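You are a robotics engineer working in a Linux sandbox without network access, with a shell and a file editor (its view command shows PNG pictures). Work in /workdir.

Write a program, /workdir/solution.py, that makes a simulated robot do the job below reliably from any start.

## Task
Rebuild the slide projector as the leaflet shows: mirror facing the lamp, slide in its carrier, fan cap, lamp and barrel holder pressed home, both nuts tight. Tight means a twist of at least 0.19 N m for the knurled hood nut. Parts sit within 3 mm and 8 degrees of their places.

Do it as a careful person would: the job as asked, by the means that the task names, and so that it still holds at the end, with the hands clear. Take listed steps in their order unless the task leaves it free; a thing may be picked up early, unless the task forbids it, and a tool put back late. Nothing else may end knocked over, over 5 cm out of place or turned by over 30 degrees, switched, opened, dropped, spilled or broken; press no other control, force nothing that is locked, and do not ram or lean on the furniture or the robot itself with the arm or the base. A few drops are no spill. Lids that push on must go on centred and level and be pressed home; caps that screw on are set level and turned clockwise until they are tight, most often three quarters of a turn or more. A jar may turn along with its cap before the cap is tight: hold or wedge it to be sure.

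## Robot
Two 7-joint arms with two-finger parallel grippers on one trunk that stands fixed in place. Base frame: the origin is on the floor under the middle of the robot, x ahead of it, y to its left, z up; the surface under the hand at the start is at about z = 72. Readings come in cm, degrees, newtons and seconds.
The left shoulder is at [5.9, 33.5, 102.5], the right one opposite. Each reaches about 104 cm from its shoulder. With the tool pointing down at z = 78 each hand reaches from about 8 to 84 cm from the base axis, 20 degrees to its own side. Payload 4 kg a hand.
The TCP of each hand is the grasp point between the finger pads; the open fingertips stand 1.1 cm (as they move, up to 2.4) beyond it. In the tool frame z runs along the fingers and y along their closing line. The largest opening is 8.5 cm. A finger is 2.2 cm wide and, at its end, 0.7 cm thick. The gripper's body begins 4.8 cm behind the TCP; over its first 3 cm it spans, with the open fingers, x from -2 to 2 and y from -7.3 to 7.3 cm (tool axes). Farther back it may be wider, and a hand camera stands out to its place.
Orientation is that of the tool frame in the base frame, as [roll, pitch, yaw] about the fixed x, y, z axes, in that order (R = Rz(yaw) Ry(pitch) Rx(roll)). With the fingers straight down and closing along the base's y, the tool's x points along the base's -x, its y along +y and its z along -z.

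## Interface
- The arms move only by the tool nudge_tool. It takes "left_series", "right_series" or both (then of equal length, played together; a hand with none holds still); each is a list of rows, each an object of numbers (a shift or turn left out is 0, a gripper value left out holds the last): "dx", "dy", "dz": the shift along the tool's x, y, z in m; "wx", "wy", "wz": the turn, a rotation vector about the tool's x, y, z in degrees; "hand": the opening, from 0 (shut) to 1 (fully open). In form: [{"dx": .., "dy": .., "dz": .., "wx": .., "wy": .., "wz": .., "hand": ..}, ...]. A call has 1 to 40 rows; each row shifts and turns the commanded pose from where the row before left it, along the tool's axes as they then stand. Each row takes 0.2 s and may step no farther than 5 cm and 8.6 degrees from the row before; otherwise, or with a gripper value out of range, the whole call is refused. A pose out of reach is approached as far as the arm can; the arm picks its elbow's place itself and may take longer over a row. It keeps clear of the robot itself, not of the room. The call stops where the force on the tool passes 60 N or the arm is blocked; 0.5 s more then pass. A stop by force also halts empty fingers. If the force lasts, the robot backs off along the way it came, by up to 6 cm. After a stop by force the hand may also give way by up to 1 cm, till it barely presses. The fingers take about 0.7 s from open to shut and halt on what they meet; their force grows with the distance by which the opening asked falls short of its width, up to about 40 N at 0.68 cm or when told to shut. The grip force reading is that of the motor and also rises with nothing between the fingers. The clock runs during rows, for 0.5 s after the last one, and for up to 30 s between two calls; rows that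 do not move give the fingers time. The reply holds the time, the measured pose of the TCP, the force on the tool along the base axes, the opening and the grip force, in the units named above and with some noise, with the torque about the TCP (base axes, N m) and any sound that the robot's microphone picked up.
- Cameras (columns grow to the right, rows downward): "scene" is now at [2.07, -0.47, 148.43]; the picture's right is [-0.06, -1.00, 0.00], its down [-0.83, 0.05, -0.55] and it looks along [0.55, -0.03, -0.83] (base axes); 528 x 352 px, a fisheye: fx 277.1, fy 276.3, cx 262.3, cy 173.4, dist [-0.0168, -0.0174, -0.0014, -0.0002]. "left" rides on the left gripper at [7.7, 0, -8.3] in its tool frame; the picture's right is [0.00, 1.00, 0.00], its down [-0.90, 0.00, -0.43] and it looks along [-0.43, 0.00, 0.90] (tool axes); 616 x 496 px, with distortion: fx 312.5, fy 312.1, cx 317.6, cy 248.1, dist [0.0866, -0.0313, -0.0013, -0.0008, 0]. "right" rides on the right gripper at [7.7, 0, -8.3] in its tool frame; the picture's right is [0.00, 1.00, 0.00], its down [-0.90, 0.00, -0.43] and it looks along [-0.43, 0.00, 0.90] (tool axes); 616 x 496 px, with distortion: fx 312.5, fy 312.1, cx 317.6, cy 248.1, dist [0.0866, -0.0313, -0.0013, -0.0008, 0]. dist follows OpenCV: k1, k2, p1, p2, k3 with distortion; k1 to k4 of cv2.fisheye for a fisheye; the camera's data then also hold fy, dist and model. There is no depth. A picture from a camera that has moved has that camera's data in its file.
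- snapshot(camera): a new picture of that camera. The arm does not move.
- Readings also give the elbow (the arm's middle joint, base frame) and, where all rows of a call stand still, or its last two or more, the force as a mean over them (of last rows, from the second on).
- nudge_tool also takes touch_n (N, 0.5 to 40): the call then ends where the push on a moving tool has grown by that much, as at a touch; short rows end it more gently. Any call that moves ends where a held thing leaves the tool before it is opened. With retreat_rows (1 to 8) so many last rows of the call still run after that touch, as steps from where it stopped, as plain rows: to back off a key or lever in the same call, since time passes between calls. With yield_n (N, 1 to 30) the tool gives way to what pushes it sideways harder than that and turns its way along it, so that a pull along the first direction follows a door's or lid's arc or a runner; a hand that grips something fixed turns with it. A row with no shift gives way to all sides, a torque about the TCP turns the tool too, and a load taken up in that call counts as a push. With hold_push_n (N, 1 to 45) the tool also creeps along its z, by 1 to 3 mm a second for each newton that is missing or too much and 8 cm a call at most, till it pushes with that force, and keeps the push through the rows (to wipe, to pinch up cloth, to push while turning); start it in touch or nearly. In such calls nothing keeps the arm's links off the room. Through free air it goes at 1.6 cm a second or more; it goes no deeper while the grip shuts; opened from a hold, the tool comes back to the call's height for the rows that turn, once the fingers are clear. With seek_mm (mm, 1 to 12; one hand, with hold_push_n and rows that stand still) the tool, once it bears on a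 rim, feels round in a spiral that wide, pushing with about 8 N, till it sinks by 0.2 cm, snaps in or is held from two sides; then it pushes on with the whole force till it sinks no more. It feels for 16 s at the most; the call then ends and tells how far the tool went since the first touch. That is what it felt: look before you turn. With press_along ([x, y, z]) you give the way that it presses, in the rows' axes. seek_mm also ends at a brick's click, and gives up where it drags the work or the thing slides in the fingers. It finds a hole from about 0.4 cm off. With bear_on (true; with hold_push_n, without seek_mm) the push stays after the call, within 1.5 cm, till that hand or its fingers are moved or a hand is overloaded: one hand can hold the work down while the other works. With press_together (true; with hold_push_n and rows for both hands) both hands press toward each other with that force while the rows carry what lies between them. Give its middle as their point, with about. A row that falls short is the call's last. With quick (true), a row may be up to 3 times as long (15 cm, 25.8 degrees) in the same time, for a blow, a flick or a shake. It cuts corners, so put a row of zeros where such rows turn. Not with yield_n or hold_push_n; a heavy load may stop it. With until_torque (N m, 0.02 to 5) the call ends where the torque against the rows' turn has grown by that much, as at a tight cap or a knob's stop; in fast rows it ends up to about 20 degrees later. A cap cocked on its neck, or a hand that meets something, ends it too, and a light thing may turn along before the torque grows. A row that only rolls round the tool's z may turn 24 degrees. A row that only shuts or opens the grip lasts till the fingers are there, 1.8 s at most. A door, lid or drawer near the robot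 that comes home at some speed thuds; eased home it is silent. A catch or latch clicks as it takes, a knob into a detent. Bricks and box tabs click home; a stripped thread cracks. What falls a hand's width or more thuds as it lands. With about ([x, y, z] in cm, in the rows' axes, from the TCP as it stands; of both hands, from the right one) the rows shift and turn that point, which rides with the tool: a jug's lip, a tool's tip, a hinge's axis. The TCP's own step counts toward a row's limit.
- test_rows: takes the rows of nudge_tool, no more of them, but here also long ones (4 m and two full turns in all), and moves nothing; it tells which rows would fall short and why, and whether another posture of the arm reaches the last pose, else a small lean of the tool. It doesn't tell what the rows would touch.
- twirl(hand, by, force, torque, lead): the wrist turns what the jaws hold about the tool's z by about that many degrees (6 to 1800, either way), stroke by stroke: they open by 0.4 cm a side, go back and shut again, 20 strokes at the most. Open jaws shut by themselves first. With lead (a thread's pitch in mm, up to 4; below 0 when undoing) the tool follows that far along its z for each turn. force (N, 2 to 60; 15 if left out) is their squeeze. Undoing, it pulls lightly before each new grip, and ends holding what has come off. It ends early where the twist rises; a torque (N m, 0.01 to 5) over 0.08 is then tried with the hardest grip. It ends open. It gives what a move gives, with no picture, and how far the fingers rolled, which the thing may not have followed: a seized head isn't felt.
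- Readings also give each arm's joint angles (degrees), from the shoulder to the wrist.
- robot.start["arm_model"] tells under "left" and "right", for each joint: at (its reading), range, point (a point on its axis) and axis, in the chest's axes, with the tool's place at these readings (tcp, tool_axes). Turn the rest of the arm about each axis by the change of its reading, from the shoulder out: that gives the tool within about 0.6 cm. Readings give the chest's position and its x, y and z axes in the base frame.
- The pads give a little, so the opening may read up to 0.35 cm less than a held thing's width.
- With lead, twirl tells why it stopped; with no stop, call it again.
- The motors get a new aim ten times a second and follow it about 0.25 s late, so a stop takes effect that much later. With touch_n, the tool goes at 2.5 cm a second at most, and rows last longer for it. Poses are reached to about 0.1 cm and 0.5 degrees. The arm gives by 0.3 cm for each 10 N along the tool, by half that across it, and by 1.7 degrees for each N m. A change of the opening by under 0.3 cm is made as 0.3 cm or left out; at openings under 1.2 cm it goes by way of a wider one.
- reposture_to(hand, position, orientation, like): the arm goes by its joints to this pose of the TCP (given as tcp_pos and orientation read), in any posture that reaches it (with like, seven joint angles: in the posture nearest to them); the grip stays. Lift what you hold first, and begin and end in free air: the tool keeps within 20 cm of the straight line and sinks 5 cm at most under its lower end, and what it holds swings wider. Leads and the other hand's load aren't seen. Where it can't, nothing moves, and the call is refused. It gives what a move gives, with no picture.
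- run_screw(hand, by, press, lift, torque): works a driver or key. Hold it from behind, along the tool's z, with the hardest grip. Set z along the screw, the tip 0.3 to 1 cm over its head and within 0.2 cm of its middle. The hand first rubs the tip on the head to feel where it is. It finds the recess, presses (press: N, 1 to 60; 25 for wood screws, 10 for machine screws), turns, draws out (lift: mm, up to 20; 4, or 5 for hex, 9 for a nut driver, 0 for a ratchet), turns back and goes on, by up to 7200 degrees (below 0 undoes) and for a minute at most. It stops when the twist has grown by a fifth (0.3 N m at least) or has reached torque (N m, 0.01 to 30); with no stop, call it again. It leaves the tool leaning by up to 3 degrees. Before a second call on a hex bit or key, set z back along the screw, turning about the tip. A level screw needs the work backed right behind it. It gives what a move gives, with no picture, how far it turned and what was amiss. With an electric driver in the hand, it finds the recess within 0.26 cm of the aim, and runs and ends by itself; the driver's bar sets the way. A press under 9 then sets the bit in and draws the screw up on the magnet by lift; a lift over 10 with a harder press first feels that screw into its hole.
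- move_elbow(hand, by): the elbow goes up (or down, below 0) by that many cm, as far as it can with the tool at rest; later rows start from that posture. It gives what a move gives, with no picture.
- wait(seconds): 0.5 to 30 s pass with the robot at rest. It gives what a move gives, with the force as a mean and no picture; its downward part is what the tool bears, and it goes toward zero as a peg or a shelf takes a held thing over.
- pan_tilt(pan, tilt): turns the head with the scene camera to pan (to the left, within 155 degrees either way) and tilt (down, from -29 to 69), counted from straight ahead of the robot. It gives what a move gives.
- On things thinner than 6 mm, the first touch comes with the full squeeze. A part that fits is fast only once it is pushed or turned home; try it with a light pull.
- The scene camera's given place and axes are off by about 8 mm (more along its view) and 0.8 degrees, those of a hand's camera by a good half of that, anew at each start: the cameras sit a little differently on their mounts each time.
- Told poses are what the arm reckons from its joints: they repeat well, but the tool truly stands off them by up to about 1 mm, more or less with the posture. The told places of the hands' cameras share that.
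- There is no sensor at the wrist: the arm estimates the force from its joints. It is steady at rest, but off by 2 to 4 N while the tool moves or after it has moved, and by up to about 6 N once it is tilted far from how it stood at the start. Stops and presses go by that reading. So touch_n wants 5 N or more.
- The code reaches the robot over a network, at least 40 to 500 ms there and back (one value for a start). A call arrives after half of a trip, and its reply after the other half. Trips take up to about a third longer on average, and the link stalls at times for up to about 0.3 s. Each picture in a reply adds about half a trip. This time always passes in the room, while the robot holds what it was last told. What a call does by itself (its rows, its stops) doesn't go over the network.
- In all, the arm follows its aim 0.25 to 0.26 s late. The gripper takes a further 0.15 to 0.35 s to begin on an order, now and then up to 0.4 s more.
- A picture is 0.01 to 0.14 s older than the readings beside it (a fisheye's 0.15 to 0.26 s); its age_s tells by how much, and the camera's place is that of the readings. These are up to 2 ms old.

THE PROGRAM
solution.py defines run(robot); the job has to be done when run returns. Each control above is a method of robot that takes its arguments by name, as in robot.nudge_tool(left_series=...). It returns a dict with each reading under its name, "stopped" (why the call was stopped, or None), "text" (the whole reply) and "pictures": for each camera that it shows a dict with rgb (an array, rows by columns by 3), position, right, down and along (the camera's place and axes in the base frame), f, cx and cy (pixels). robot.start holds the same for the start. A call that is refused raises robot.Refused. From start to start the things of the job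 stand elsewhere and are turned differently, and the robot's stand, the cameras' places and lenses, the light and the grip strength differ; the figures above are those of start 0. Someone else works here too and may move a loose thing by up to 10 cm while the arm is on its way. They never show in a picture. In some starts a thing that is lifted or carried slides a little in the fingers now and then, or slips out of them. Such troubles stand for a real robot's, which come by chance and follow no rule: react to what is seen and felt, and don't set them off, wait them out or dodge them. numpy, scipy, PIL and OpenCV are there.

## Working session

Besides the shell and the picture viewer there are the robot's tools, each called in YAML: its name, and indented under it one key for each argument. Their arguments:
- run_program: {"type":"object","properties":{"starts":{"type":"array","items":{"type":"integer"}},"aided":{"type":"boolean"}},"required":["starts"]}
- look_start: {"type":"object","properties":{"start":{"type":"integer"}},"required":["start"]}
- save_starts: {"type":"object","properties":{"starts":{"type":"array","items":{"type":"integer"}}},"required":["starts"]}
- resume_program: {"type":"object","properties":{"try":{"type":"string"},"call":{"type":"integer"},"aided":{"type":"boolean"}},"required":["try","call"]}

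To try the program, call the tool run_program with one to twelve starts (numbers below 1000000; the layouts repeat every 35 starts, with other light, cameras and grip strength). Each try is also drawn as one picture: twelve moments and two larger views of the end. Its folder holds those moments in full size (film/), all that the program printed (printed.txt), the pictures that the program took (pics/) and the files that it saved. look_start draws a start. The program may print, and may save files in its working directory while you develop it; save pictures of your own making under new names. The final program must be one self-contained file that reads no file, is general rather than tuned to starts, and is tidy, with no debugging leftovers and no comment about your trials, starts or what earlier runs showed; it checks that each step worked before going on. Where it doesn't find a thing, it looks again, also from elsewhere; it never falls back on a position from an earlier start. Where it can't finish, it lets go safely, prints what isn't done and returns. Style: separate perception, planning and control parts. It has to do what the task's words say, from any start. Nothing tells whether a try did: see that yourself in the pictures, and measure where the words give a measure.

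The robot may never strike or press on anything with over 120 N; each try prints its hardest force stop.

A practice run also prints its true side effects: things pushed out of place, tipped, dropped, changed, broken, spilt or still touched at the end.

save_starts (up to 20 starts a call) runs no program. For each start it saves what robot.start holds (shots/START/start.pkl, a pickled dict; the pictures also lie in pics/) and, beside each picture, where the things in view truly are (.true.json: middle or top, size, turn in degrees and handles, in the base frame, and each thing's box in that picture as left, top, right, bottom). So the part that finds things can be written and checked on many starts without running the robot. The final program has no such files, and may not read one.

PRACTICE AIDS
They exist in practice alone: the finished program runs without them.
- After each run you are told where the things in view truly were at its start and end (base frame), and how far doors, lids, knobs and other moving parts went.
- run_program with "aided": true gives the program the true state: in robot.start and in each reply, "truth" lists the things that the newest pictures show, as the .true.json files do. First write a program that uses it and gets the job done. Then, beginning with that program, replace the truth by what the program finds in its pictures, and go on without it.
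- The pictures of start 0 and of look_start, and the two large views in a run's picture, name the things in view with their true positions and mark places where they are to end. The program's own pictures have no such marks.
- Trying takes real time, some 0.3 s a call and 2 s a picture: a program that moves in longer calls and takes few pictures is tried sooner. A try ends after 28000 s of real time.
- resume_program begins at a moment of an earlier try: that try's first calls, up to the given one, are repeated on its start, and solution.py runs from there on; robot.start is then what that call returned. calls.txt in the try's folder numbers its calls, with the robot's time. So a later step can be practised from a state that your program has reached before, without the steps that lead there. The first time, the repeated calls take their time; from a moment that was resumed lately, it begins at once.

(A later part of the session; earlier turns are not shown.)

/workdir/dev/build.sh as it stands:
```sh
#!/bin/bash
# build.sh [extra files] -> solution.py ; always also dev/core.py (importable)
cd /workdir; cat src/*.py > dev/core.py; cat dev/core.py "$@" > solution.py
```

```bash
cd /workdir; cat src/50_kinematics.py src/55_ways.py src/60_grasps.py
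```

```text
# ======================================================================================
# Planning: arm kinematics
# ======================================================================================

ARM_ROLLS = np.array([-25.0, 0, -50, 25, -75, -100])      # values of the third joint that are tried


def rotations(axis, degrees):
    """Rotation matrices about one axis for an array of angles."""
    cross = np.cross(np.eye(3), axis)
    angles = np.radians(degrees)[..., None, None]
    return np.eye(3) + np.sin(angles) * cross + (1 - np.cos(angles)) * (cross @ cross)


def wrapped(degrees):
    return (degrees + 180) % 360 - 180


class Kinematics:
    """An arm with a shoulder, an elbow and a ball wrist, built from the robot's own model."""

    def __init__(self, model, chest):
        self.limits = np.array(model["range"], float)
        self.axes, self.points = unit(model["axis"]) @ chest[:3, :3].T, apply(chest, model["point"])
        self.tool = chest @ pose_of(model["tcp"], Rotation.from_matrix(np.transpose(model["tool_axes"])).as_matrix())
        links = self.links(-np.array([model["at"]], float))[0]
        self.axes = np.einsum("jab,jb->ja", links[:, :3, :3], self.axes)
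        self.points = np.einsum("jab,jb->ja", links[:, :3, :3], self.points) + links[:, :3, 3]
        self.tool = links[6] @ self.tool
        self.wrist_in_tool = apply(inverse(self.tool), self.points[5])

    def links(self, joints):
        """How far the link after each joint has moved from where it is at zero angles."""
        links = np.tile(np.eye(4), joints.shape + (1, 1))
        for j in range(joints.shape[1]):
            links[:, j, :3, :3] = rotations(self.axes[j], joints[:, j])
            links[:, j, :3, 3] = self.points[j] - links[:, j, :3, :3] @ self.points[j]
            if j:
                links[:, j] = links[:, j - 1] @ links[:, j]
        return links

    def forward(self, joints):
        return self.links(np.atleast_2d(joints))[:, 6] @ self.tool

    def place_wrists(self, wrists, rolls):
        """The first four joints that bring the wrist to these points, and the miss."""
        away = wrists - self.points[1]
        bend = 2 * np.degrees(np.arccos(np.clip(np.linalg.norm(away, axis=1) / 74, 0, 0.99)))
        slope = np.degrees(np.arctan2(np.hypot(away[:, 0], away[:, 1]), away[:, 2]))
        heading = np.degrees(np.arctan2(away[:, 1], away[:, 0])) * self.axes[0, 2]
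        joints = np.c_[heading, slope - 0.43 * bend * np.cos(np.radians(rolls)), rolls, bend]
        for _ in range(9):
            links = self.links(joints)
            turns = links[:, :, :3, :3]
            reached = turns[:, 3] @ self.points[5] + links[:, 3, :3, 3]
            levers = reached[:, None] - np.einsum("njab,jb->nja", turns, self.points[:4]) - links[:, :, :3, 3]
            motion = np.radians(np.cross(np.einsum("njab,jb->nja", turns, self.axes[:4]), levers))[:, (0, 1, 3)]
            miss = wrists - reached
            step = np.linalg.solve(motion @ motion.transpose(0, 2, 1) + 1e-4 * np.eye(3), motion @ miss[..., None])
            joints[:, (0, 1, 3)] += np.clip(step[..., 0], -20, 20)
        return joints, np.linalg.norm(miss, axis=1)

    def solve(self, poses):
        """For each pose the handiest joint angles and their cost, infinite where out of reach."""
        poses = np.repeat(np.reshape(poses, (-1, 4, 4)), len(ARM_ROLLS), 0)
        wrists = poses[:, :3, :3] @ self.wrist_in_tool + poses[:, :3, 3]
        arm, miss = self.place_wrists(wrists, np.resize(ARM_ROLLS, len(poses)))
        rest = self.links(arm)[:, 3, :3, :3].transpose(0, 2, 1) @ poses[:, :3, :3] @ self.tool[:3, :3].T
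        basis = np.column_stack([np.cross(self.axes[5], self.axes[4]), self.axes[5], self.axes[4]])
        m = basis.T @ rest @ basis
        wrist = np.degrees([np.arctan2(m[:, 1, 2], m[:, 0, 2]), np.arccos(np.clip(m[:, 2, 2], -1, 1)),
                            np.arctan2(m[:, 2, 1], -m[:, 2, 0]) * np.sign(self.axes[6] @ self.axes[4])]).T
        joints = wrapped(np.c_[arm, wrist])
        margins = np.minimum(joints - self.limits[:, 0], self.limits[:, 1] - joints)
        margins[:, 5] = np.minimum(margins[:, 5], joints[:, 5] - 8)
        costs = (((joints[:, 2] - ARM_ROLLS[0]) / 60) ** 2 + (np.maximum(22 - margins, 0) ** 2).sum(1) / 150
                 + (joints[:, 4] / 110) ** 2 + (joints[:, 6] / 220) ** 2)
        costs[(miss > 0.05) | (margins.min(1) < 4) | (wrists[:, 0] < 20)] = np.inf
        costs, joints = costs.reshape(-1, len(ARM_ROLLS)), joints.reshape(-1, len(ARM_ROLLS), 7)
        rows, best = np.arange(len(costs)), costs.argmin(1)
        return joints[rows, best], costs[rows, best]


# ======================================================================================
# Planning: clearances, ways and viewpoints
# ======================================================================================

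SMALL_MOVE = 35         # joint travel up to which the tool goes in a straight line


class Obstacles:
    """The bench and the known things, less some, for judging clearances."""

    def __init__(self, world, without=()):
        self.level, self.bench, self.balked = world.level, world.bench.pose, world.balked
        clouds = [apply(thing.pose, thing.kind.shape.cloud) for thing in world.known(without)]
        if self.bench is not None:
            clouds.append(apply(self.bench, BENCH.shape.outline[0]))
        self.points = np.vstack(clouds + [np.zeros((1, 3))])

    def clearance(self, shape, pose, enough, floor_bonus=0.0):
        """The gap between a posed shape and all else, counted up to enough."""
        corners = apply(pose, shape.corners)
        least = min(enough, corners[:, 2].min() - self.level + floor_bonus)
        if self.bench is not None:
            least = min(least, BENCH.shape.distance(apply(inverse(self.bench), corners)).min())
        near = self.points[self.points[:, 2] > corners[:, 2].min() - enough]
        return min(least, shape.gap_to(apply(inverse(pose), near), enough))

    def balked_at(self, tools):
        """How often a setback came with the tool so turned and over the same spot."""
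        return sum((np.linalg.norm(tools[..., :2, 3] - pose[:2, 3], axis=-1) < 1.2)
                   & ((tools[..., :3, :3] * pose[:3, :3]).sum((-2, -1)) > 2.85) for pose in self.balked)


def between(start, end, shares):
    offset = offset_between(start, end)
    return [offset_by(start, offset * share) for share in shares]


def raised(pose, height):
    return shift(z=height) @ pose


def leg_clearance(kinematics, obstacles, body, start, end, enough):
    """The least clearance on the way between two (pose, joints) stops."""
    if abs(end[1] - start[1]).max() <= SMALL_MOVE:
        distance, angle = apart(start[0], end[0])
        poses = between(start[0], end[0], np.linspace(0, 1, 2 + int(distance / 1.5 + angle / 8)))
    else:
        poses = kinematics.forward(np.linspace(start[1], end[1], 2 + int(abs(end[1] - start[1]).max() / 3)))
    least = enough
    for pose in poses:
        least = min(least, obstacles.clearance(body, pose, enough))
        if least < 0:
            break
    return least


def plan_way(kinematics, obstacles, body, start, end):
    """The (pose, joints) stops that take the body to the end, over and round the obstacles."""
    def aloft(stop, z, inward):
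        """A stop at that height and nearer the shoulder, as a list: empty if needless, None if out of reach."""
        back = unit((kinematics.points[1] - stop[0][:3, 3]) * (1, 1, 0)) * inward
        pose = shift(*back[:2], z - stop[0][2, 3]) @ stop[0]
        joints, costs = kinematics.solve(pose)
        if apart(pose, stop[0])[0] < 0.5:
            return []
        return [(pose, joints[0])] if np.isfinite(costs[0]) else [None]

    wanted = 2.5
    at_ends = [obstacles.clearance(body, stop[0], wanted) - 0.15 for stop in (start, end)]
    top = max(start[0][2, 3], end[0][2, 3])
    detours = (aloft(start, top + up, first) + aloft(end, top + up, second)
               for up, first, second in sorted(product((0, 4, 8, 13, 19), (0, 6, 14), (0, 6, 14)), key=sum))
    best, best_spare = [end], -np.inf
    for vias in chain([[]], detours):
        if any(via is None for via in vias):
            continue
        stops, spare = [start, *vias, end], 0
        for a, b in zip(stops, stops[1:]):
            needed = wanted - 0.2
            if abs(b[1] - a[1]).max() <= SMALL_MOVE:
                needed = min(1.5, at_ends[0] if a is start else wanted, at_ends[1] if b is end else wanted)
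            spare = min(spare, leg_clearance(kinematics, obstacles, body, a, b, wanted) - needed)
            if spare <= best_spare:
                break
        if spare > best_spare:
            best, best_spare = stops[1:], spare
        if spare >= 0:
            break
    return best if best_spare > -1 else None


def viewing_pose(target, distance, heading, dip):
    """The tool's pose for a look at the target along a heading, dipping below level."""
    camera = turn(Z, heading) @ turn(Y, 90 + dip) @ turn(Z, 90) @ shift(z=-distance)
    return shift(*target) @ camera @ inverse(CAMERA_IN_TOOL)


def handiest(arm, poses, extra_costs, accept):
    """The accepted pose that is cheapest to reach and to stand at, or None."""
    if not len(poses):
        return None
    joints, costs = arm.kinematics.solve(poses)
    costs = costs + extra_costs + abs(joints - arm.joints).max(1) / 120
    return next((poses[k] for k in costs.argsort() if np.isfinite(costs[k]) and accept(poses[k])), None)


def plan_look(arm, world, thing, earlier, distance):
    """A pose for a clear, close look at the thing from another side than the earlier views.

    A plate or a lying cap is looked at from both faces, a lying lamp from both flanks and from the end with the pins.
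    """
    obstacles, screens = Obstacles(world), world.screens([thing])
    points = apply(thing.pose, thing.kind.shape.cloud[::len(thing.kind.shape.cloud) // 24])
    axis = thing.pose[:3, 2]
    side = {LAMP: unit(np.cross(axis, Z)), CAP: axis}.get(thing.kind, thing.pose[:3, 0])
    poses, costs = [], []
    for heading, dip, farther in product(range(0, 360, 30), (55, 70, 85, 105), (0, 6)):
        poses.append(viewing_pose(thing.middle, distance + farther, heading, dip))
        eye = apply(poses[-1], CAMERA_IN_TOOL[:3, 3])
        novelty = min([40] + [angle_between(eye - thing.middle, view.eye - thing.middle) for view in earlier])
        costs.append(((40 - novelty) / 12) ** 2 + ((dip - 65) / 30) ** 2 + farther / 6
                     + 6 * hidden(eye, points, screens).mean())
        if thing.kind in (*PLATES, LAMP) or thing.kind is CAP and abs(axis[2]) < 0.7:
            facings = [unit(point - thing.middle) @ side for point in (eye, *[view.eye for view in earlier])]
            costs[-1] += 15 * max(0.45 - (-np.sign(facings[-1]) * facings[0] if earlier else abs(facings[0])), 0)
        if thing.kind is LAMP and thing.carrier is None:
            costs[-1] += 25 * max(0.4 + unit(eye - thing.middle) @ axis, 0)
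    return handiest(arm, np.array(poses), np.array(costs),
                    lambda pose: obstacles.clearance(gripper(FULL_GAP), pose, 2.5) >= 2.5)


# ======================================================================================
# Planning: grasps and transfers
# ======================================================================================

# Where on the pad a part may be taken: sideways, behind the tip, and the cost of that.
PAD_SPOTS = ((0, 1.1, 0.0), (0, 0.55, 0.4), (0.62, 0.48, 0.9), (-0.62, 0.48, 0.9),
             *[(x, 0.3, MAKESHIFT) for x in (0, 0.62, -0.62)])
PICK_PLAY, RELEASE_PLAY, TIGHT_PLAY = 1.2, 0.7, 0.5     # how much wider than the part the fingers open
HOVER = 6.0             # the height from which a part is approached
DRAG = 4.0              # how far a part that cannot be grasped is drawn along
HANDY = 11.0            # transfers that cost more are worth a regrasp


@dataclass
class Transfer:
    """One hand takes a part up and puts it down; hold is the part's pose in the tool's frame."""
    arm: object
    hold: np.ndarray
    width: float
    play: float
    start: np.ndarray
    goal: np.ndarray
    cost: float


@lru_cache(maxsize=None)
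def grasps_of(kind):
    """Tool poses in the part's frame, with their widths and costs."""
    tools, widths, costs = [], [], []
    for pinch, flip in product(kind.pinches, (1,) if kind.folds % 2 == 0 else (1, -1)):
        y = flip * np.asarray(pinch.across)
        for z in rotations(y, np.arange(0, 360, 15)) @ (X if y[2] else -Z):
            for (rank, point), (x, depth, cost) in product(enumerate(pinch.points), PAD_SPOTS):
                pads = pose_of(point, np.column_stack([np.cross(y, z), y, z]))
                tools.append(pads @ shift(-x, 0, depth - fingertip(pinch.width)))
                end_on = unit(apply(tools[-1], CAMERA_IN_TOOL[:3, 3]) - kind.shape.middle)[2]
                widths.append(pinch.width)
                costs.append(pinch.cost + cost + 0.3 * rank + 10 * max(end_on - 0.82, 0))
    return np.array(tools), np.array(widths), np.array(costs)


def leaning_costs(tools, widths, level):
    """The cost of tilting the tool; it may neither point up nor dig its pads into the table."""
    lean = np.degrees(np.arccos(np.clip(-tools[..., 2, 2], -1, 1)))
    corners = (tools[..., 2, 3] + tools[..., 2, 2] * (fingertip(widths) - 0.48) - 0.62 * abs(tools[..., 2, 0])
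               - abs(tools[..., 2, 1]) * (widths / 2 + 1) - 0.48)
    costs = lean / 30 + (lean / 60) ** 2 + (lean / 65) ** 6 + (tools[..., 2, 1] / 0.25) ** 2
    return np.where((lean < 76) & (corners > level + 0.05), costs, np.inf)


class Station:
    """The ways in which a hand can stand at a part that has a certain pose."""

    def __init__(self, arms, kind, pose, obstacles, play, coaxial=False, room=0.15):
        tools, self.widths, _ = grasps_of(kind)
        self.arms, self.obstacles, self.play, self.room = arms, obstacles, play, room
        self.poses = pose @ np.array(kind.alike)
        self.tools = self.poses @ tools[:, None]
        self.costs = leaning_costs(self.tools, self.widths[:, None], obstacles.level)
        self.costs += 4 * obstacles.balked_at(self.tools)
        if coaxial:
            self.costs[(tools[:, 2, 2] > -0.999) | tools[:, :2, 3].round(2).any(1)] = np.inf
        self.at_least = self.costs.min(1)       # for each grasp; it grows as more is worked out
        self.crowding, self.offers = lru_cache(maxsize=None)(self.crowding), lru_cache(maxsize=None)(self.offers)

    def tilt_from(self, other):
        """By how much the part has to be tilted to stand as at the other station."""
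        return angle_between(self.poses[:, 2, :3], other.poses[0, 2, :3]).min()

    def crowding(self, grasp, member):
        """The cost of the least clearance as the hand comes down or goes up."""
        tool, width, least = self.tools[grasp, member], self.widths[grasp], 0.8
        for gap, height in ((width + self.play, 0), (width, 0), *product([width + self.play], (1.5, 3, 4.5, HOVER))):
            least = self.obstacles.clearance(gripper(gap), raised(tool, height), least, floor_bonus=0.3)
            if least < self.room:
                return np.inf
        return 6 * (0.8 - least) ** 2 + 300 * max(0.15 - least, 0)

    def offer(self, arm, grasp):
        """The cost of the cheapest of the part's alike poses for this arm and grasp, and that pose."""
        members = np.flatnonzero(np.isfinite(self.costs[grasp]))
        tools = self.tools[grasp, members]
        joints, costs = arm.kinematics.solve(np.vstack([tools, raised(tools, HOVER + 2)]))
        smooth = np.ptp(joints.reshape(2, -1, 7), axis=0).max(1) < 45
        costs = np.where(smooth, self.costs[grasp, members] + costs.reshape(2, -1).max(0), np.inf)
        costs += (np.maximum(-arm.outward * tools[:, 1, 3], 0) / 20) ** 2 + 0.3 * arm.parked
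        best = (np.inf, 0)
        for k in costs.argsort():
            if costs[k] < best[0]:
                best = min(best, (costs[k] + self.crowding(grasp, members[k]), members[k]))
        return best[0], self.poses[best[1]]

    def offers(self, grasp):
        offers = [self.offer(arm, grasp) for arm in self.arms]
        self.at_least[grasp] = min(cost for cost, _ in offers)
        return offers


@lru_cache(maxsize=None)
def fits_hand(kind, grasp):
    """Whether the pads alone meet the part."""
    tools, widths, _ = grasps_of(kind)
    return gripper(widths[grasp] + 0.5).gap_to(apply(inverse(tools[grasp]), kind.shape.cloud), 0.2) > 0.12


def cheapest_transfer(kind, source, target, bound=MAKESHIFT):
    """The handiest way to take the part from one station to another, if one costs under the bound."""
    tools, widths, costs = grasps_of(kind)
    at_least = costs + source.at_least + target.at_least
    best = None
    for grasp in at_least.argsort():
        if at_least[grasp] + 0.3 > bound:
            break
        if not fits_hand(kind, grasp) or min(cost for cost, _ in source.offers(grasp)) == np.inf:
            continue
        for arm, (picking, start), (placing, goal) in zip(source.arms, source.offers(grasp), target.offers(grasp)):
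            if costs[grasp] + picking + placing < bound:
                bound = costs[grasp] + picking + placing
                best = Transfer(arm, inverse(tools[grasp]), widths[grasp], source.play, start, goal, bound)
    return best


def free_places(world, without, count):
    """Roomy places on the table that are easy to reach."""
    ground = np.dstack([BENCH_GRID, np.full(BENCH_GRID.shape[:2], world.level + 0.5)])
    to_kits = BENCH.shape.distance(apply(inverse(world.bench.pose), ground.reshape(-1, 3)))
    on_kits = to_kits.reshape(ground.shape[:2]) < 0.2
    free = (relief(world, without) < world.level + 0.1) & ~on_kits & (ground[..., 0] > 28)
    room = CELL * cv2.distanceTransform(np.uint8(free), cv2.DIST_L2, 5)
    appeal = np.minimum(room, 5 + room / 2) - 0.15 * np.linalg.norm(BENCH_GRID - (52, 0), axis=2) - 20 * (room < 5)
    places = []
    for _ in range(count):
        places.append(np.r_[BENCH_GRID.reshape(-1, 2)[appeal.argmax()], world.level])
        appeal[np.linalg.norm(BENCH_GRID - places[-1][:2], axis=2) < 18] = -np.inf
    return places


def lying_at(kind, rotation, place):
    """The pose of a part that rests, so turned, with its middle over a place."""
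    pose = shift(*place) @ pose_of(rotation=rotation[:3, :3]) @ shift(*-kind.shape.middle)
    return raised(pose, place[2] - apply(pose, kind.shape.corners)[:, 2].min())


def resting_poses(part, world):
    """The poses in which the part can be left on a free piece of the table."""
    kind, obstacles = part.kind, Obstacles(world, [part])
    poses = [lying_at(kind, turn(Z, yaw) @ upright(down), place)
             for place, down in product(free_places(world, [part], 2), kind.downs + kind.tips)
             for yaw in ((0,) if kind.folds > 2 and abs(down[2]) > 0.999 else (0, 180, 90, 270, 45, 135, 225, 315))]
    return [pose for pose in poses if obstacles.clearance(kind.shape, pose, 1, floor_bonus=2) >= 1]


def plan_transfer(arms, world, part, goal, coaxial):
    """The transfer to the goal or, where that is awkward, to a pose on the table that is better to start from.

    Returns the transfer, or None, and whether it ends at the goal.
    """
    kind, obstacles = part.kind, Obstacles(world, [part])
    source = Station(arms, kind, part.pose, obstacles, PICK_PLAY)
    target = Station(arms, kind, goal, obstacles, RELEASE_PLAY, coaxial)
    direct = best = cheapest_transfer(kind, source, target)
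    if direct and direct.cost <= HANDY:
        return direct, True
    bound = (direct.cost if direct else MAKESHIFT) - 3
    stopovers = [Station(arms, kind, rest, obstacles, PICK_PLAY) for rest in resting_poses(part, world)]
    for stopover in stopovers:
        second = cheapest_transfer(kind, stopover, target, min(bound, HANDY))
        first = second and cheapest_transfer(kind, source, stopover, min((bound - second.cost) / 0.5, MAKESHIFT))
        if first:
            best, bound = first, second.cost + 0.5 * first.cost - 0.5
            if max(first.cost, second.cost) < HANDY:
                break
    if best is None:
        nearer = [stopover for stopover in stopovers if stopover.tilt_from(target) < source.tilt_from(target) + 10]
        nearer.sort(key=lambda stopover: round(stopover.tilt_from(target)))
        best = next(filter(None, (cheapest_transfer(kind, source, stopover) for stopover in nearer)), None)
    return best, best is direct


def plan_aside(arms, world, part, cramped):
    """A transfer to a free piece of the table, or None; if cramped, any grasp that barely fits will do."""
    kind, obstacles = part.kind, Obstacles(world, [part])
    play, room, bound = (TIGHT_PLAY, -0.05, 4 * MAKESHIFT) if cramped else (PICK_PLAY, 0.15, MAKESHIFT)
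    source = Station(arms, kind, part.pose, obstacles, play, room=room)
    stopovers = [Station(arms, kind, rest, obstacles, PICK_PLAY) for rest in resting_poses(part, world)]
    stopovers.sort(key=lambda stopover: round(stopover.tilt_from(source) / 30))
    return next(filter(None, (cheapest_transfer(kind, source, stopover, bound) for stopover in stopovers)), None)


def plan_drag(arm, world, part):
    """The pose in which the shut fingertips touch the part's top and the shift that draws it into the open, or None."""
    shape, obstacles = part.kind.shape, Obstacles(world, [part])
    points = apply(part.pose, shape.cloud)
    walls = obstacles.points[obstacles.points[:, 2] > points[:, 2].min() + 0.3]

    def room(way):
        gaps = [shape.gap_to(apply(inverse(shift(*share * way) @ part.pose), walls), 4) for share in (0.1, 0.3, 0.6, 1)]
        return sum(gaps) + 10 * min(gaps)

    def fits(tool, way):
        moves = (*np.outer((0, 0.3, 0.6, 1), way), 2 * Z, 4 * Z)
        return all(obstacles.clearance(gripper(0), shift(*move) @ tool, 0.1, floor_bonus=0.6) >= 0.1 for move in moves)

    for way in sorted(DRAG * rotations(Z, np.arange(0, 360, 20)) @ X, key=room, reverse=True)[:6]:
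        tools, costs = [], []
        for off_centre, lean, yaw in product((0, 0.25, 0.5), (0, 15, 30, 45), range(0, 360, 30)):
            spot = (part.middle + off_centre * shape.radius * unit(way))[:2]
            beside = np.linalg.norm(points[:, :2] - spot, axis=1)
            attitude = turn(unit(np.cross(Z, way)), lean) @ turn(Z, yaw) @ turn(X, 180)
            top = points[beside < beside.min() + 0.6, 2].max()
            tools.append(shift(*spot, top) @ attitude @ shift(z=-fingertip(0)))
            costs.append(4 * off_centre + lean / 15 + 4 * obstacles.balked_at(tools[-1]))
        tool = handiest(arm, np.array(tools), np.array(costs), lambda tool: fits(tool, way))
        if tool is not None:
            return tool, way
    return None


def trial_shifts(tool):
    """The small shifts by which to aim anew when a part catches on a rim; the likeliest first."""
    along_pads, across_pads = unit(np.cross(tool[:3, 1], Z)), tool[:3, 1] * (1, 1, 0)
    counts = np.array(list(product((0, 1, -1, 2, -2), (0, 1, -1))))
    return 0.13 * counts[np.argsort(counts ** 2 @ (1, 1.6), kind="stable")] @ (along_pads, across_pads)


def plan_rest(arm, world):
    """A pose in which the part, as it is held, can be left on the table; failing that, one just over it."""
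    kind, obstacles = arm.load.kind, Obstacles(world)
    rests = np.reshape([rest @ alike for rest in resting_poses(arm.load, world) for alike in kind.alike], (-1, 4, 4))
    tools, hand = rests @ inverse(arm.hold), gripper(arm.width + RELEASE_PLAY)
    tool = handiest(arm, tools, leaning_costs(tools, arm.width, world.level),
                    lambda pose: obstacles.clearance(hand, pose, 0.2, floor_bonus=0.3) >= 0.2)
    if tool is None:
        tool = pose_of(free_places(world, [], 1)[0], arm.pose[:3, :3])
        tool = raised(tool, world.level - apply(tool, arm.body.corners)[:, 2].min())
    return tool @ arm.hold
```

```bash
cd /workdir; dev/build.sh dev/dbg.py; cat dev/dbg.py; cat dev/x3.py; cat dev/st.sh dev/lv.py dev/sv.py; ls runs | tail -5
```

```text
# ---------------- dev only ----------------
import time as _time, pickle as _pickle, traceback as _tb
np.set_printoptions(suppress=True,linewidth=200,precision=2)
_LOG=open('log.txt','w',buffering=1);_S={'n':0,'t':0,'truth':{},'v':0,'t0':_time.time()}
def _log(*a): print('[%d %.0f]'%(_S['n'],_S['t']),*a,file=_LOG)
def _p6(T): return np.r_[T[:3,3],rotation_vector(T)].round(2)
_call=Arm.call
def _logged_call(self,control,aim,**k):
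    before=self.pose;r=_call(self,control,aim,**k);_S['n']+=1;_S['t']=self.reply['t']
    opts={a:b for a,b in k.items() if a not in('left_series','right_series','position','orientation','like','hand','press_along')}
    rows=k.get(self.side+'_series',[])
    if rows!=[{}] or opts: _log('   ',self.side[0],control[:6],len(rows),opts or '','d',(self.pose-before)[:3,3].round(2),'miss',None if aim is None else offset_between(aim,self.pose).round(2),'F',self.reading('contact_force'),'gap',self.gap,(self.stopped or '').split(': ')[-1][:60],*['%s=%s'%(a,b) for a,b in self.reply.items() if a not in _S['keys'] and 'allow' not in a and 'stopped' not in a and ('mean' not in a or 'hold_push_n' in k) and (self.side in a or not a.startswith(('left','right')))])
    if control=='twirl': _log('      TEXT',[l for l in self.reply['text'].split('\n') if not l.startswith(('left_','right_','chest','head','t:'))])
    return r
Arm.call=_logged_call
def _look(self):
    self.rows([{}],self.aim);o=self.robot.snapshot(camera=self.side);_S['n']+=1;pic=o['pictures'][self.side]
    v=View(pic,self.camera,self.pose,self.gap);v.name=_S['n']
    cv2.imwrite('v%d.png'%v.name,pic['rgb'][...,::-1])
    _pickle.dump(dict(pic={k:x for k,x in pic.items() if k!='rgb'},side=self.side,tool=self.pose,gap=self.gap,truth=o.get('truth'),mount=self.camera.mount,table=self.camera.table_rgb,load=self.load and self.load.kind.name,hold=self.hold,level=_S['w'].level,
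        world=[(t.kind.name,t.pose) for t in [_S['w'].bench]+_S['w'].known()]),open('v%d.pkl'%v.name,'wb'))
    _S['truth']=o.get('truth') or [];return v
Arm.look=_look
_NAMES={'projector base':'projector base','lens rack':'lens rack','fan wheel':'fan wheel','fan cap':'fan cap','lamp':'projector lamp','mirror':'lamp mirror','slide':'colour slide','hood':'lamp hood','hood nut':'knurled hood nut','parts board':'projector parts board'}
def _terr(kind,pose):
    c=apply(pose,kind.shape.middle);L=[np.array(t['centre'])-c for t in _S['truth'] if t['name']==_NAMES.get(kind.name,kind.name)]
    return 'true-fit %s'%min(L,key=np.linalg.norm).round(2) if L else ''
def _f(f): return 'sup %.2f seen %d col %.2f ft %.1f m %.2f'%(f.support,f.seen,f.colours,f.footing,f.merit)
def _wrap(name,after=None,before=None,owner=None):
    fn=getattr(owner,name) if owner else globals()[name]
    def w(*a,**k):
        if before: before(*a,**k)
        r=fn(*a,**k)
        if after: after(r,*a,**k)
        return r
    setattr(owner,name,w) if owner else globals().__setitem__(name,w)
def _ln(T): return 'lean %.0f cam %+.1f hd %.0f'%(angle_between(T[:3,2],-Z),T[2,0],np.degrees(np.arctan2(T[1,0],T[0,0])))
_wrap('search',lambda f,th,V,*a,**k:_log(' search',th.kind.name,_f(f),None if f.pose is None else _p6(f.pose)))
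_wrap('search_rack',lambda f,th,V,*a,**k:_log(' rack',th.kind.name,_f(f)))
_wrap('fit_in_hand',lambda f,p,h,v,w:_log('  hand v%d'%v.name,_f(f),offset_between(h,f.pose).round(2),_terr(p.kind,v.tool@f.pose)))
_wrap('disc_contrast',lambda r,th,f,*a:r is not None and _log(' contrast %.2f'%r,(inverse(th.pose)@f)[:3,2].round()))
_wrap('fit_leaning',lambda f,th,*a:_log('  leaning',th.kind.name,_f(f)))
_wrap('plan_aside',lambda r,arms,w,p,cramped:_log(' aside',p.kind.name,cramped,r and (r.arm.side,round(r.cost,1),r.width)))
_wrap('reverse',lambda *a:_log(' REVERSED'))
_wrap('plan_transfer',lambda r,arms,w,p,*a:_log(' plan',r[1],r[0] and (r[0].arm.side,round(r[0].cost,1),r[0].width,_ln(r[0].start@inverse(r[0].hold)),_ln(r[0].goal@inverse(r[0].hold)))))
_wrap('misfit',lambda r,p,g:_log(' located',p.kind.name,_p6(p.pose),'off goal',r[0].round(2),'%.1f'%r[1],_terr(p.kind,p.pose)))
_wrap('advance',before=lambda rig,p,s:_log('==',p.kind.name,'real %.0f'%(_time.time()-_S['t0'])))
_wrap('plan_drag',lambda r,arm,w,p:_log(' drag',p.kind.name,r and (_ln(r[0]),r[0][:3,3].round(1),r[1].round(1))))
for _n in('grasp','twist_in','insert','set_down','press_home','clear_hand','let_go'): _wrap(_n,before=lambda *a,_n=_n:_log(' -',_n))
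_wrap('press_home',lambda r,*a:_log('  pressed',r))
_wrap('let_go',before=lambda arm,*a:_log('  part in base frame',_p6(inverse(_S['w'].base.pose)@arm.pose@arm.hold)))
_wrap('push_down',before=lambda arm,*a,**k:arm.load and _log('  part in base frame',_p6(inverse(_S['w'].base.pose)@arm.pose@arm.hold)))
_fe=fit_edges
def fit_edges(shape,pose,views,spread,*a,**k):
    f=_fe(shape,pose,views,spread,*a,**k)
    if __import__('sys')._getframe(1).f_code.co_name=='follow': _log('  base' if shape is BASE.shape else '  rack',_f(f),offset_between(pose,f.pose).round(2))
    return f
_rf=refine
def refine(th,pose,views,w,spread=None):
    import sys
    f=_rf(th,pose,views,w,spread)
    if sys._getframe(1).f_code.co_name in('grasp','measure'): _log('  refine',[v.name for v in views],_f(f),offset_between(pose,f.pose).round(2))
    return f
_wrap('fit_near',lambda f,th,pl,V,w:len(V)<3 and _log('  near',_f(f),None if f.pose is None else _p6(f.pose)))
_si=Setback.__init__
Setback.__init__=lambda s,*a:(_log('!! SETBACK',*a),_si(s,*a))[1]
_wrap('__init__',lambda r,rig,robot:_S.update(w=rig.world,keys=set(robot.start)),owner=Rig)
_run=run
def run(robot):
    try: _run(robot)
    except Exception: _log(_tb.format_exc());print(_tb.format_exc()[-600:])
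    _log('END real %.0f'%(_time.time()-_S['t0']))

import os as _os
def _save(rig,p,s):
    w=rig.world;T=[w.bench,w.leaflet,w.base,w.board,w.rack,*w.parts]
    _pickle.dump(dict(things=[(t.pose,T.index(t.carrier) if t.carrier else None) for t in T],fast=[t.fast for t in T],level=w.level,step=STEPS.index(s),start=_S['start'],
        arms=[(a.camera.mount,a.camera.table_rgb,a.parked) for a in rig.arms]),open('state%d.pkl'%_S['n'],'wb'))
_wrap('advance',before=_save)
_fp=advance
def advance(rig,p,s): return True if STEPS.index(s)<_S.get('skip',0) else _fp(rig,p,s)
_run2=run
def run(robot):
    global STEPS
    if robot.start['t']>0:
        tr,n,*fake=open('/workdir/dev/resume.txt').read().split();st=_pickle.load(open('/workdir/runs/%s/state%s.pkl'%(tr,n),'rb'));_S['n']=int(n)
        for k,v in st['start'].items(): robot.start.setdefault(k,v)
        def gb(rig):
            w=rig.world;T=[w.bench,w.leaflet,w.base,w.board,w.rack,*w.parts];w.level=st['level']
            for t,(p,c) in zip(T,st['things']): t.pose,t.carrier=p,None if c is None else T[c]
            for a,x in zip(rig.arms,st['arms']): a.camera.mount,a.camera.table_rgb,a.parked=x
            for t,f in zip(T,st.get('fast',[])): t.fast=f
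            for name in fake:
                t=getattr(w,name);w.move(t,offset_by(t.pose,np.array([3,-4,0,0,0,9.])))
            return True
        Rig.get_bearings=gb;_S['skip']=st['step']
    _S['start']={k:v for k,v in robot.start.items() if k in('arm_model','chest position','chest axes')}
    _run2(robot)

# ---- experiment: let go of parts over or near the base, to try the recovery
_insert=insert;_dropped=set()
def insert(rig,arm,goal,step):
    w=rig.world;rng=np.random.default_rng(int(abs(w.base.pose[:2,3]).sum()*1000)+STEPS.index(step))
    if step not in _dropped and step.kind is not HOOD and rng.random()<0.5:
        _dropped.add(step);tool=shift(*rng.uniform(-8,8,2))@goal@inverse(arm.hold);ob=Obstacles(w)
        h=next((h for h in np.arange(4,20,0.5) if ob.clearance(arm.body,raised(tool,h),2.5)>=2.5),20)
        rig.travel(arm,raised(tool,h))
        _log('MISCHIEF drop',step.kind.name,apply(inverse(w.base.pose)@arm.pose@arm.hold,step.kind.shape.middle).round(1))
        arm.set_gap(arm.width+1.5);arm.rows([{}]*5,arm.aim);check_grip(arm)
    _insert(rig,arm,goal,step)
#!/bin/bash
# st.sh prefix : setbacks and end of each run
for d in /workdir/runs/$1*; do echo "## $(basename $d) $(tail -n1 $d/log.txt | cut -c1-80)"; awk '/\] == /{s=$0;sub(/.*== /,"",s);sub(/ real.*/,"",s)} /SETBACK|Error|seek_mm/{l=$0; if(l~/seek_mm/) l=$1 " " $2 " seek"; print "   " s ": " substr(l,1,110)}' $d/log.txt | head -${2:-12}; done
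from sv import *
KN={k.name:k for k in (BENCH,LEAFLET,BASE,BOARD,RACK,HOOD,*PLATES,WHEEL,CARRIER,HOLDER,LAMP,BARREL,CAP,NUT)}
def lv(run,n):
    """view, world, raw of a logged look"""
    p=pickle.load(open(f'/workdir/runs/{run}/v{n}.pkl','rb'));c=Camera();c.mount=p['mount'];c.table_rgb=p['table']
    v=View(dict(p['pic'],rgb=np.ascontiguousarray(cv2.imread(f'/workdir/runs/{run}/v{n}.png')[...,::-1])),c,p['tool'],p['gap']);v.name=n
    w=World();w.level=p['level']
    for name,T in p['world']:
        t=next(t for t in [w.bench,w.leaflet,w.base,w.board,w.rack,*w.parts] if t.kind.name==name and t.pose is None);t.pose=T
    return v,w,p
def thing(w,name): return next(t for t in [w.base,w.board,w.rack,*w.parts] if t.kind.name==name)
import pickle,glob,sys,time,os
from core import *
np.set_printoptions(suppress=True,linewidth=170)
def load(run):
    out={};truth={}
    for h in 'rl':
        cam=Camera();V=[]
        for f in sorted(glob.glob(f'/workdir/runs/{run}/{h}[sc][0-9].pkl')):
            p=pickle.load(open(f,'rb'));v=View(p,cam,p['read'],8.51);v.name=f[-7:-4];v.read=p.get('read');V.append(v)
            for t in p['truth']:
                L=truth.setdefault(t['name'],[])
                if not any(np.allclose(t['centre'],u['centre'],atol=.3) for u in L): L.append(t)
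        out[h]=V
    return out,truth
RUNS=[f'010_start{i}' for i in (8,29,6,14,15,20)]
def overlay(v,items,scale=2,crop=None,pad=15):
    im=(255*(v.rgb[...,::-1]/255.)**.7).astype(np.uint8)
    px=np.vstack([v.project(apply(T,Contour(v,s,T,[v.fingers]).points)) for s,T in items]+[np.zeros((0,2))])
    lo,hi=np.zeros(2,int),v.size
    if crop:
        c=np.vstack([v.project(apply(T,s.corners)) for s,T in items]);c=c[c[:,0]>-99]
        if len(c):
            lo=np.clip(c.min(0)-pad,0,v.size-20).astype(int);hi=np.clip(c.max(0)+pad,lo+20,v.size).astype(int)
        scale=crop/max(hi-lo)
    im=cv2.resize(im[lo[1]:hi[1],lo[0]:hi[0]],None,fx=scale,fy=scale,interpolation=cv2.INTER_CUBIC)
    for q in (px-lo+.5)*scale-.5: cv2.circle(im,(int(round(q[0]*8)),int(round(q[1]*8))),5,(0,255,0),-1,cv2.LINE_AA,3)
    return im
def sheet(ims,cols,f='/workdir/dev/m.png'):
    H=max(i.shape[0] for i in ims);W=max(i.shape[1] for i in ims)
    ims=[cv2.copyMakeBorder(i,0,H-i.shape[0],0,W-i.shape[1],0) for i in ims]
    while len(ims)%cols: ims.append(np.zeros_like(ims[0]))
    cv2.imwrite(f,np.vstack([np.hstack(ims[i:i+cols]) for i in range(0,len(ims),cols)]))
035_start24
035_start27
035_start31
035_start5
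035_start9
```

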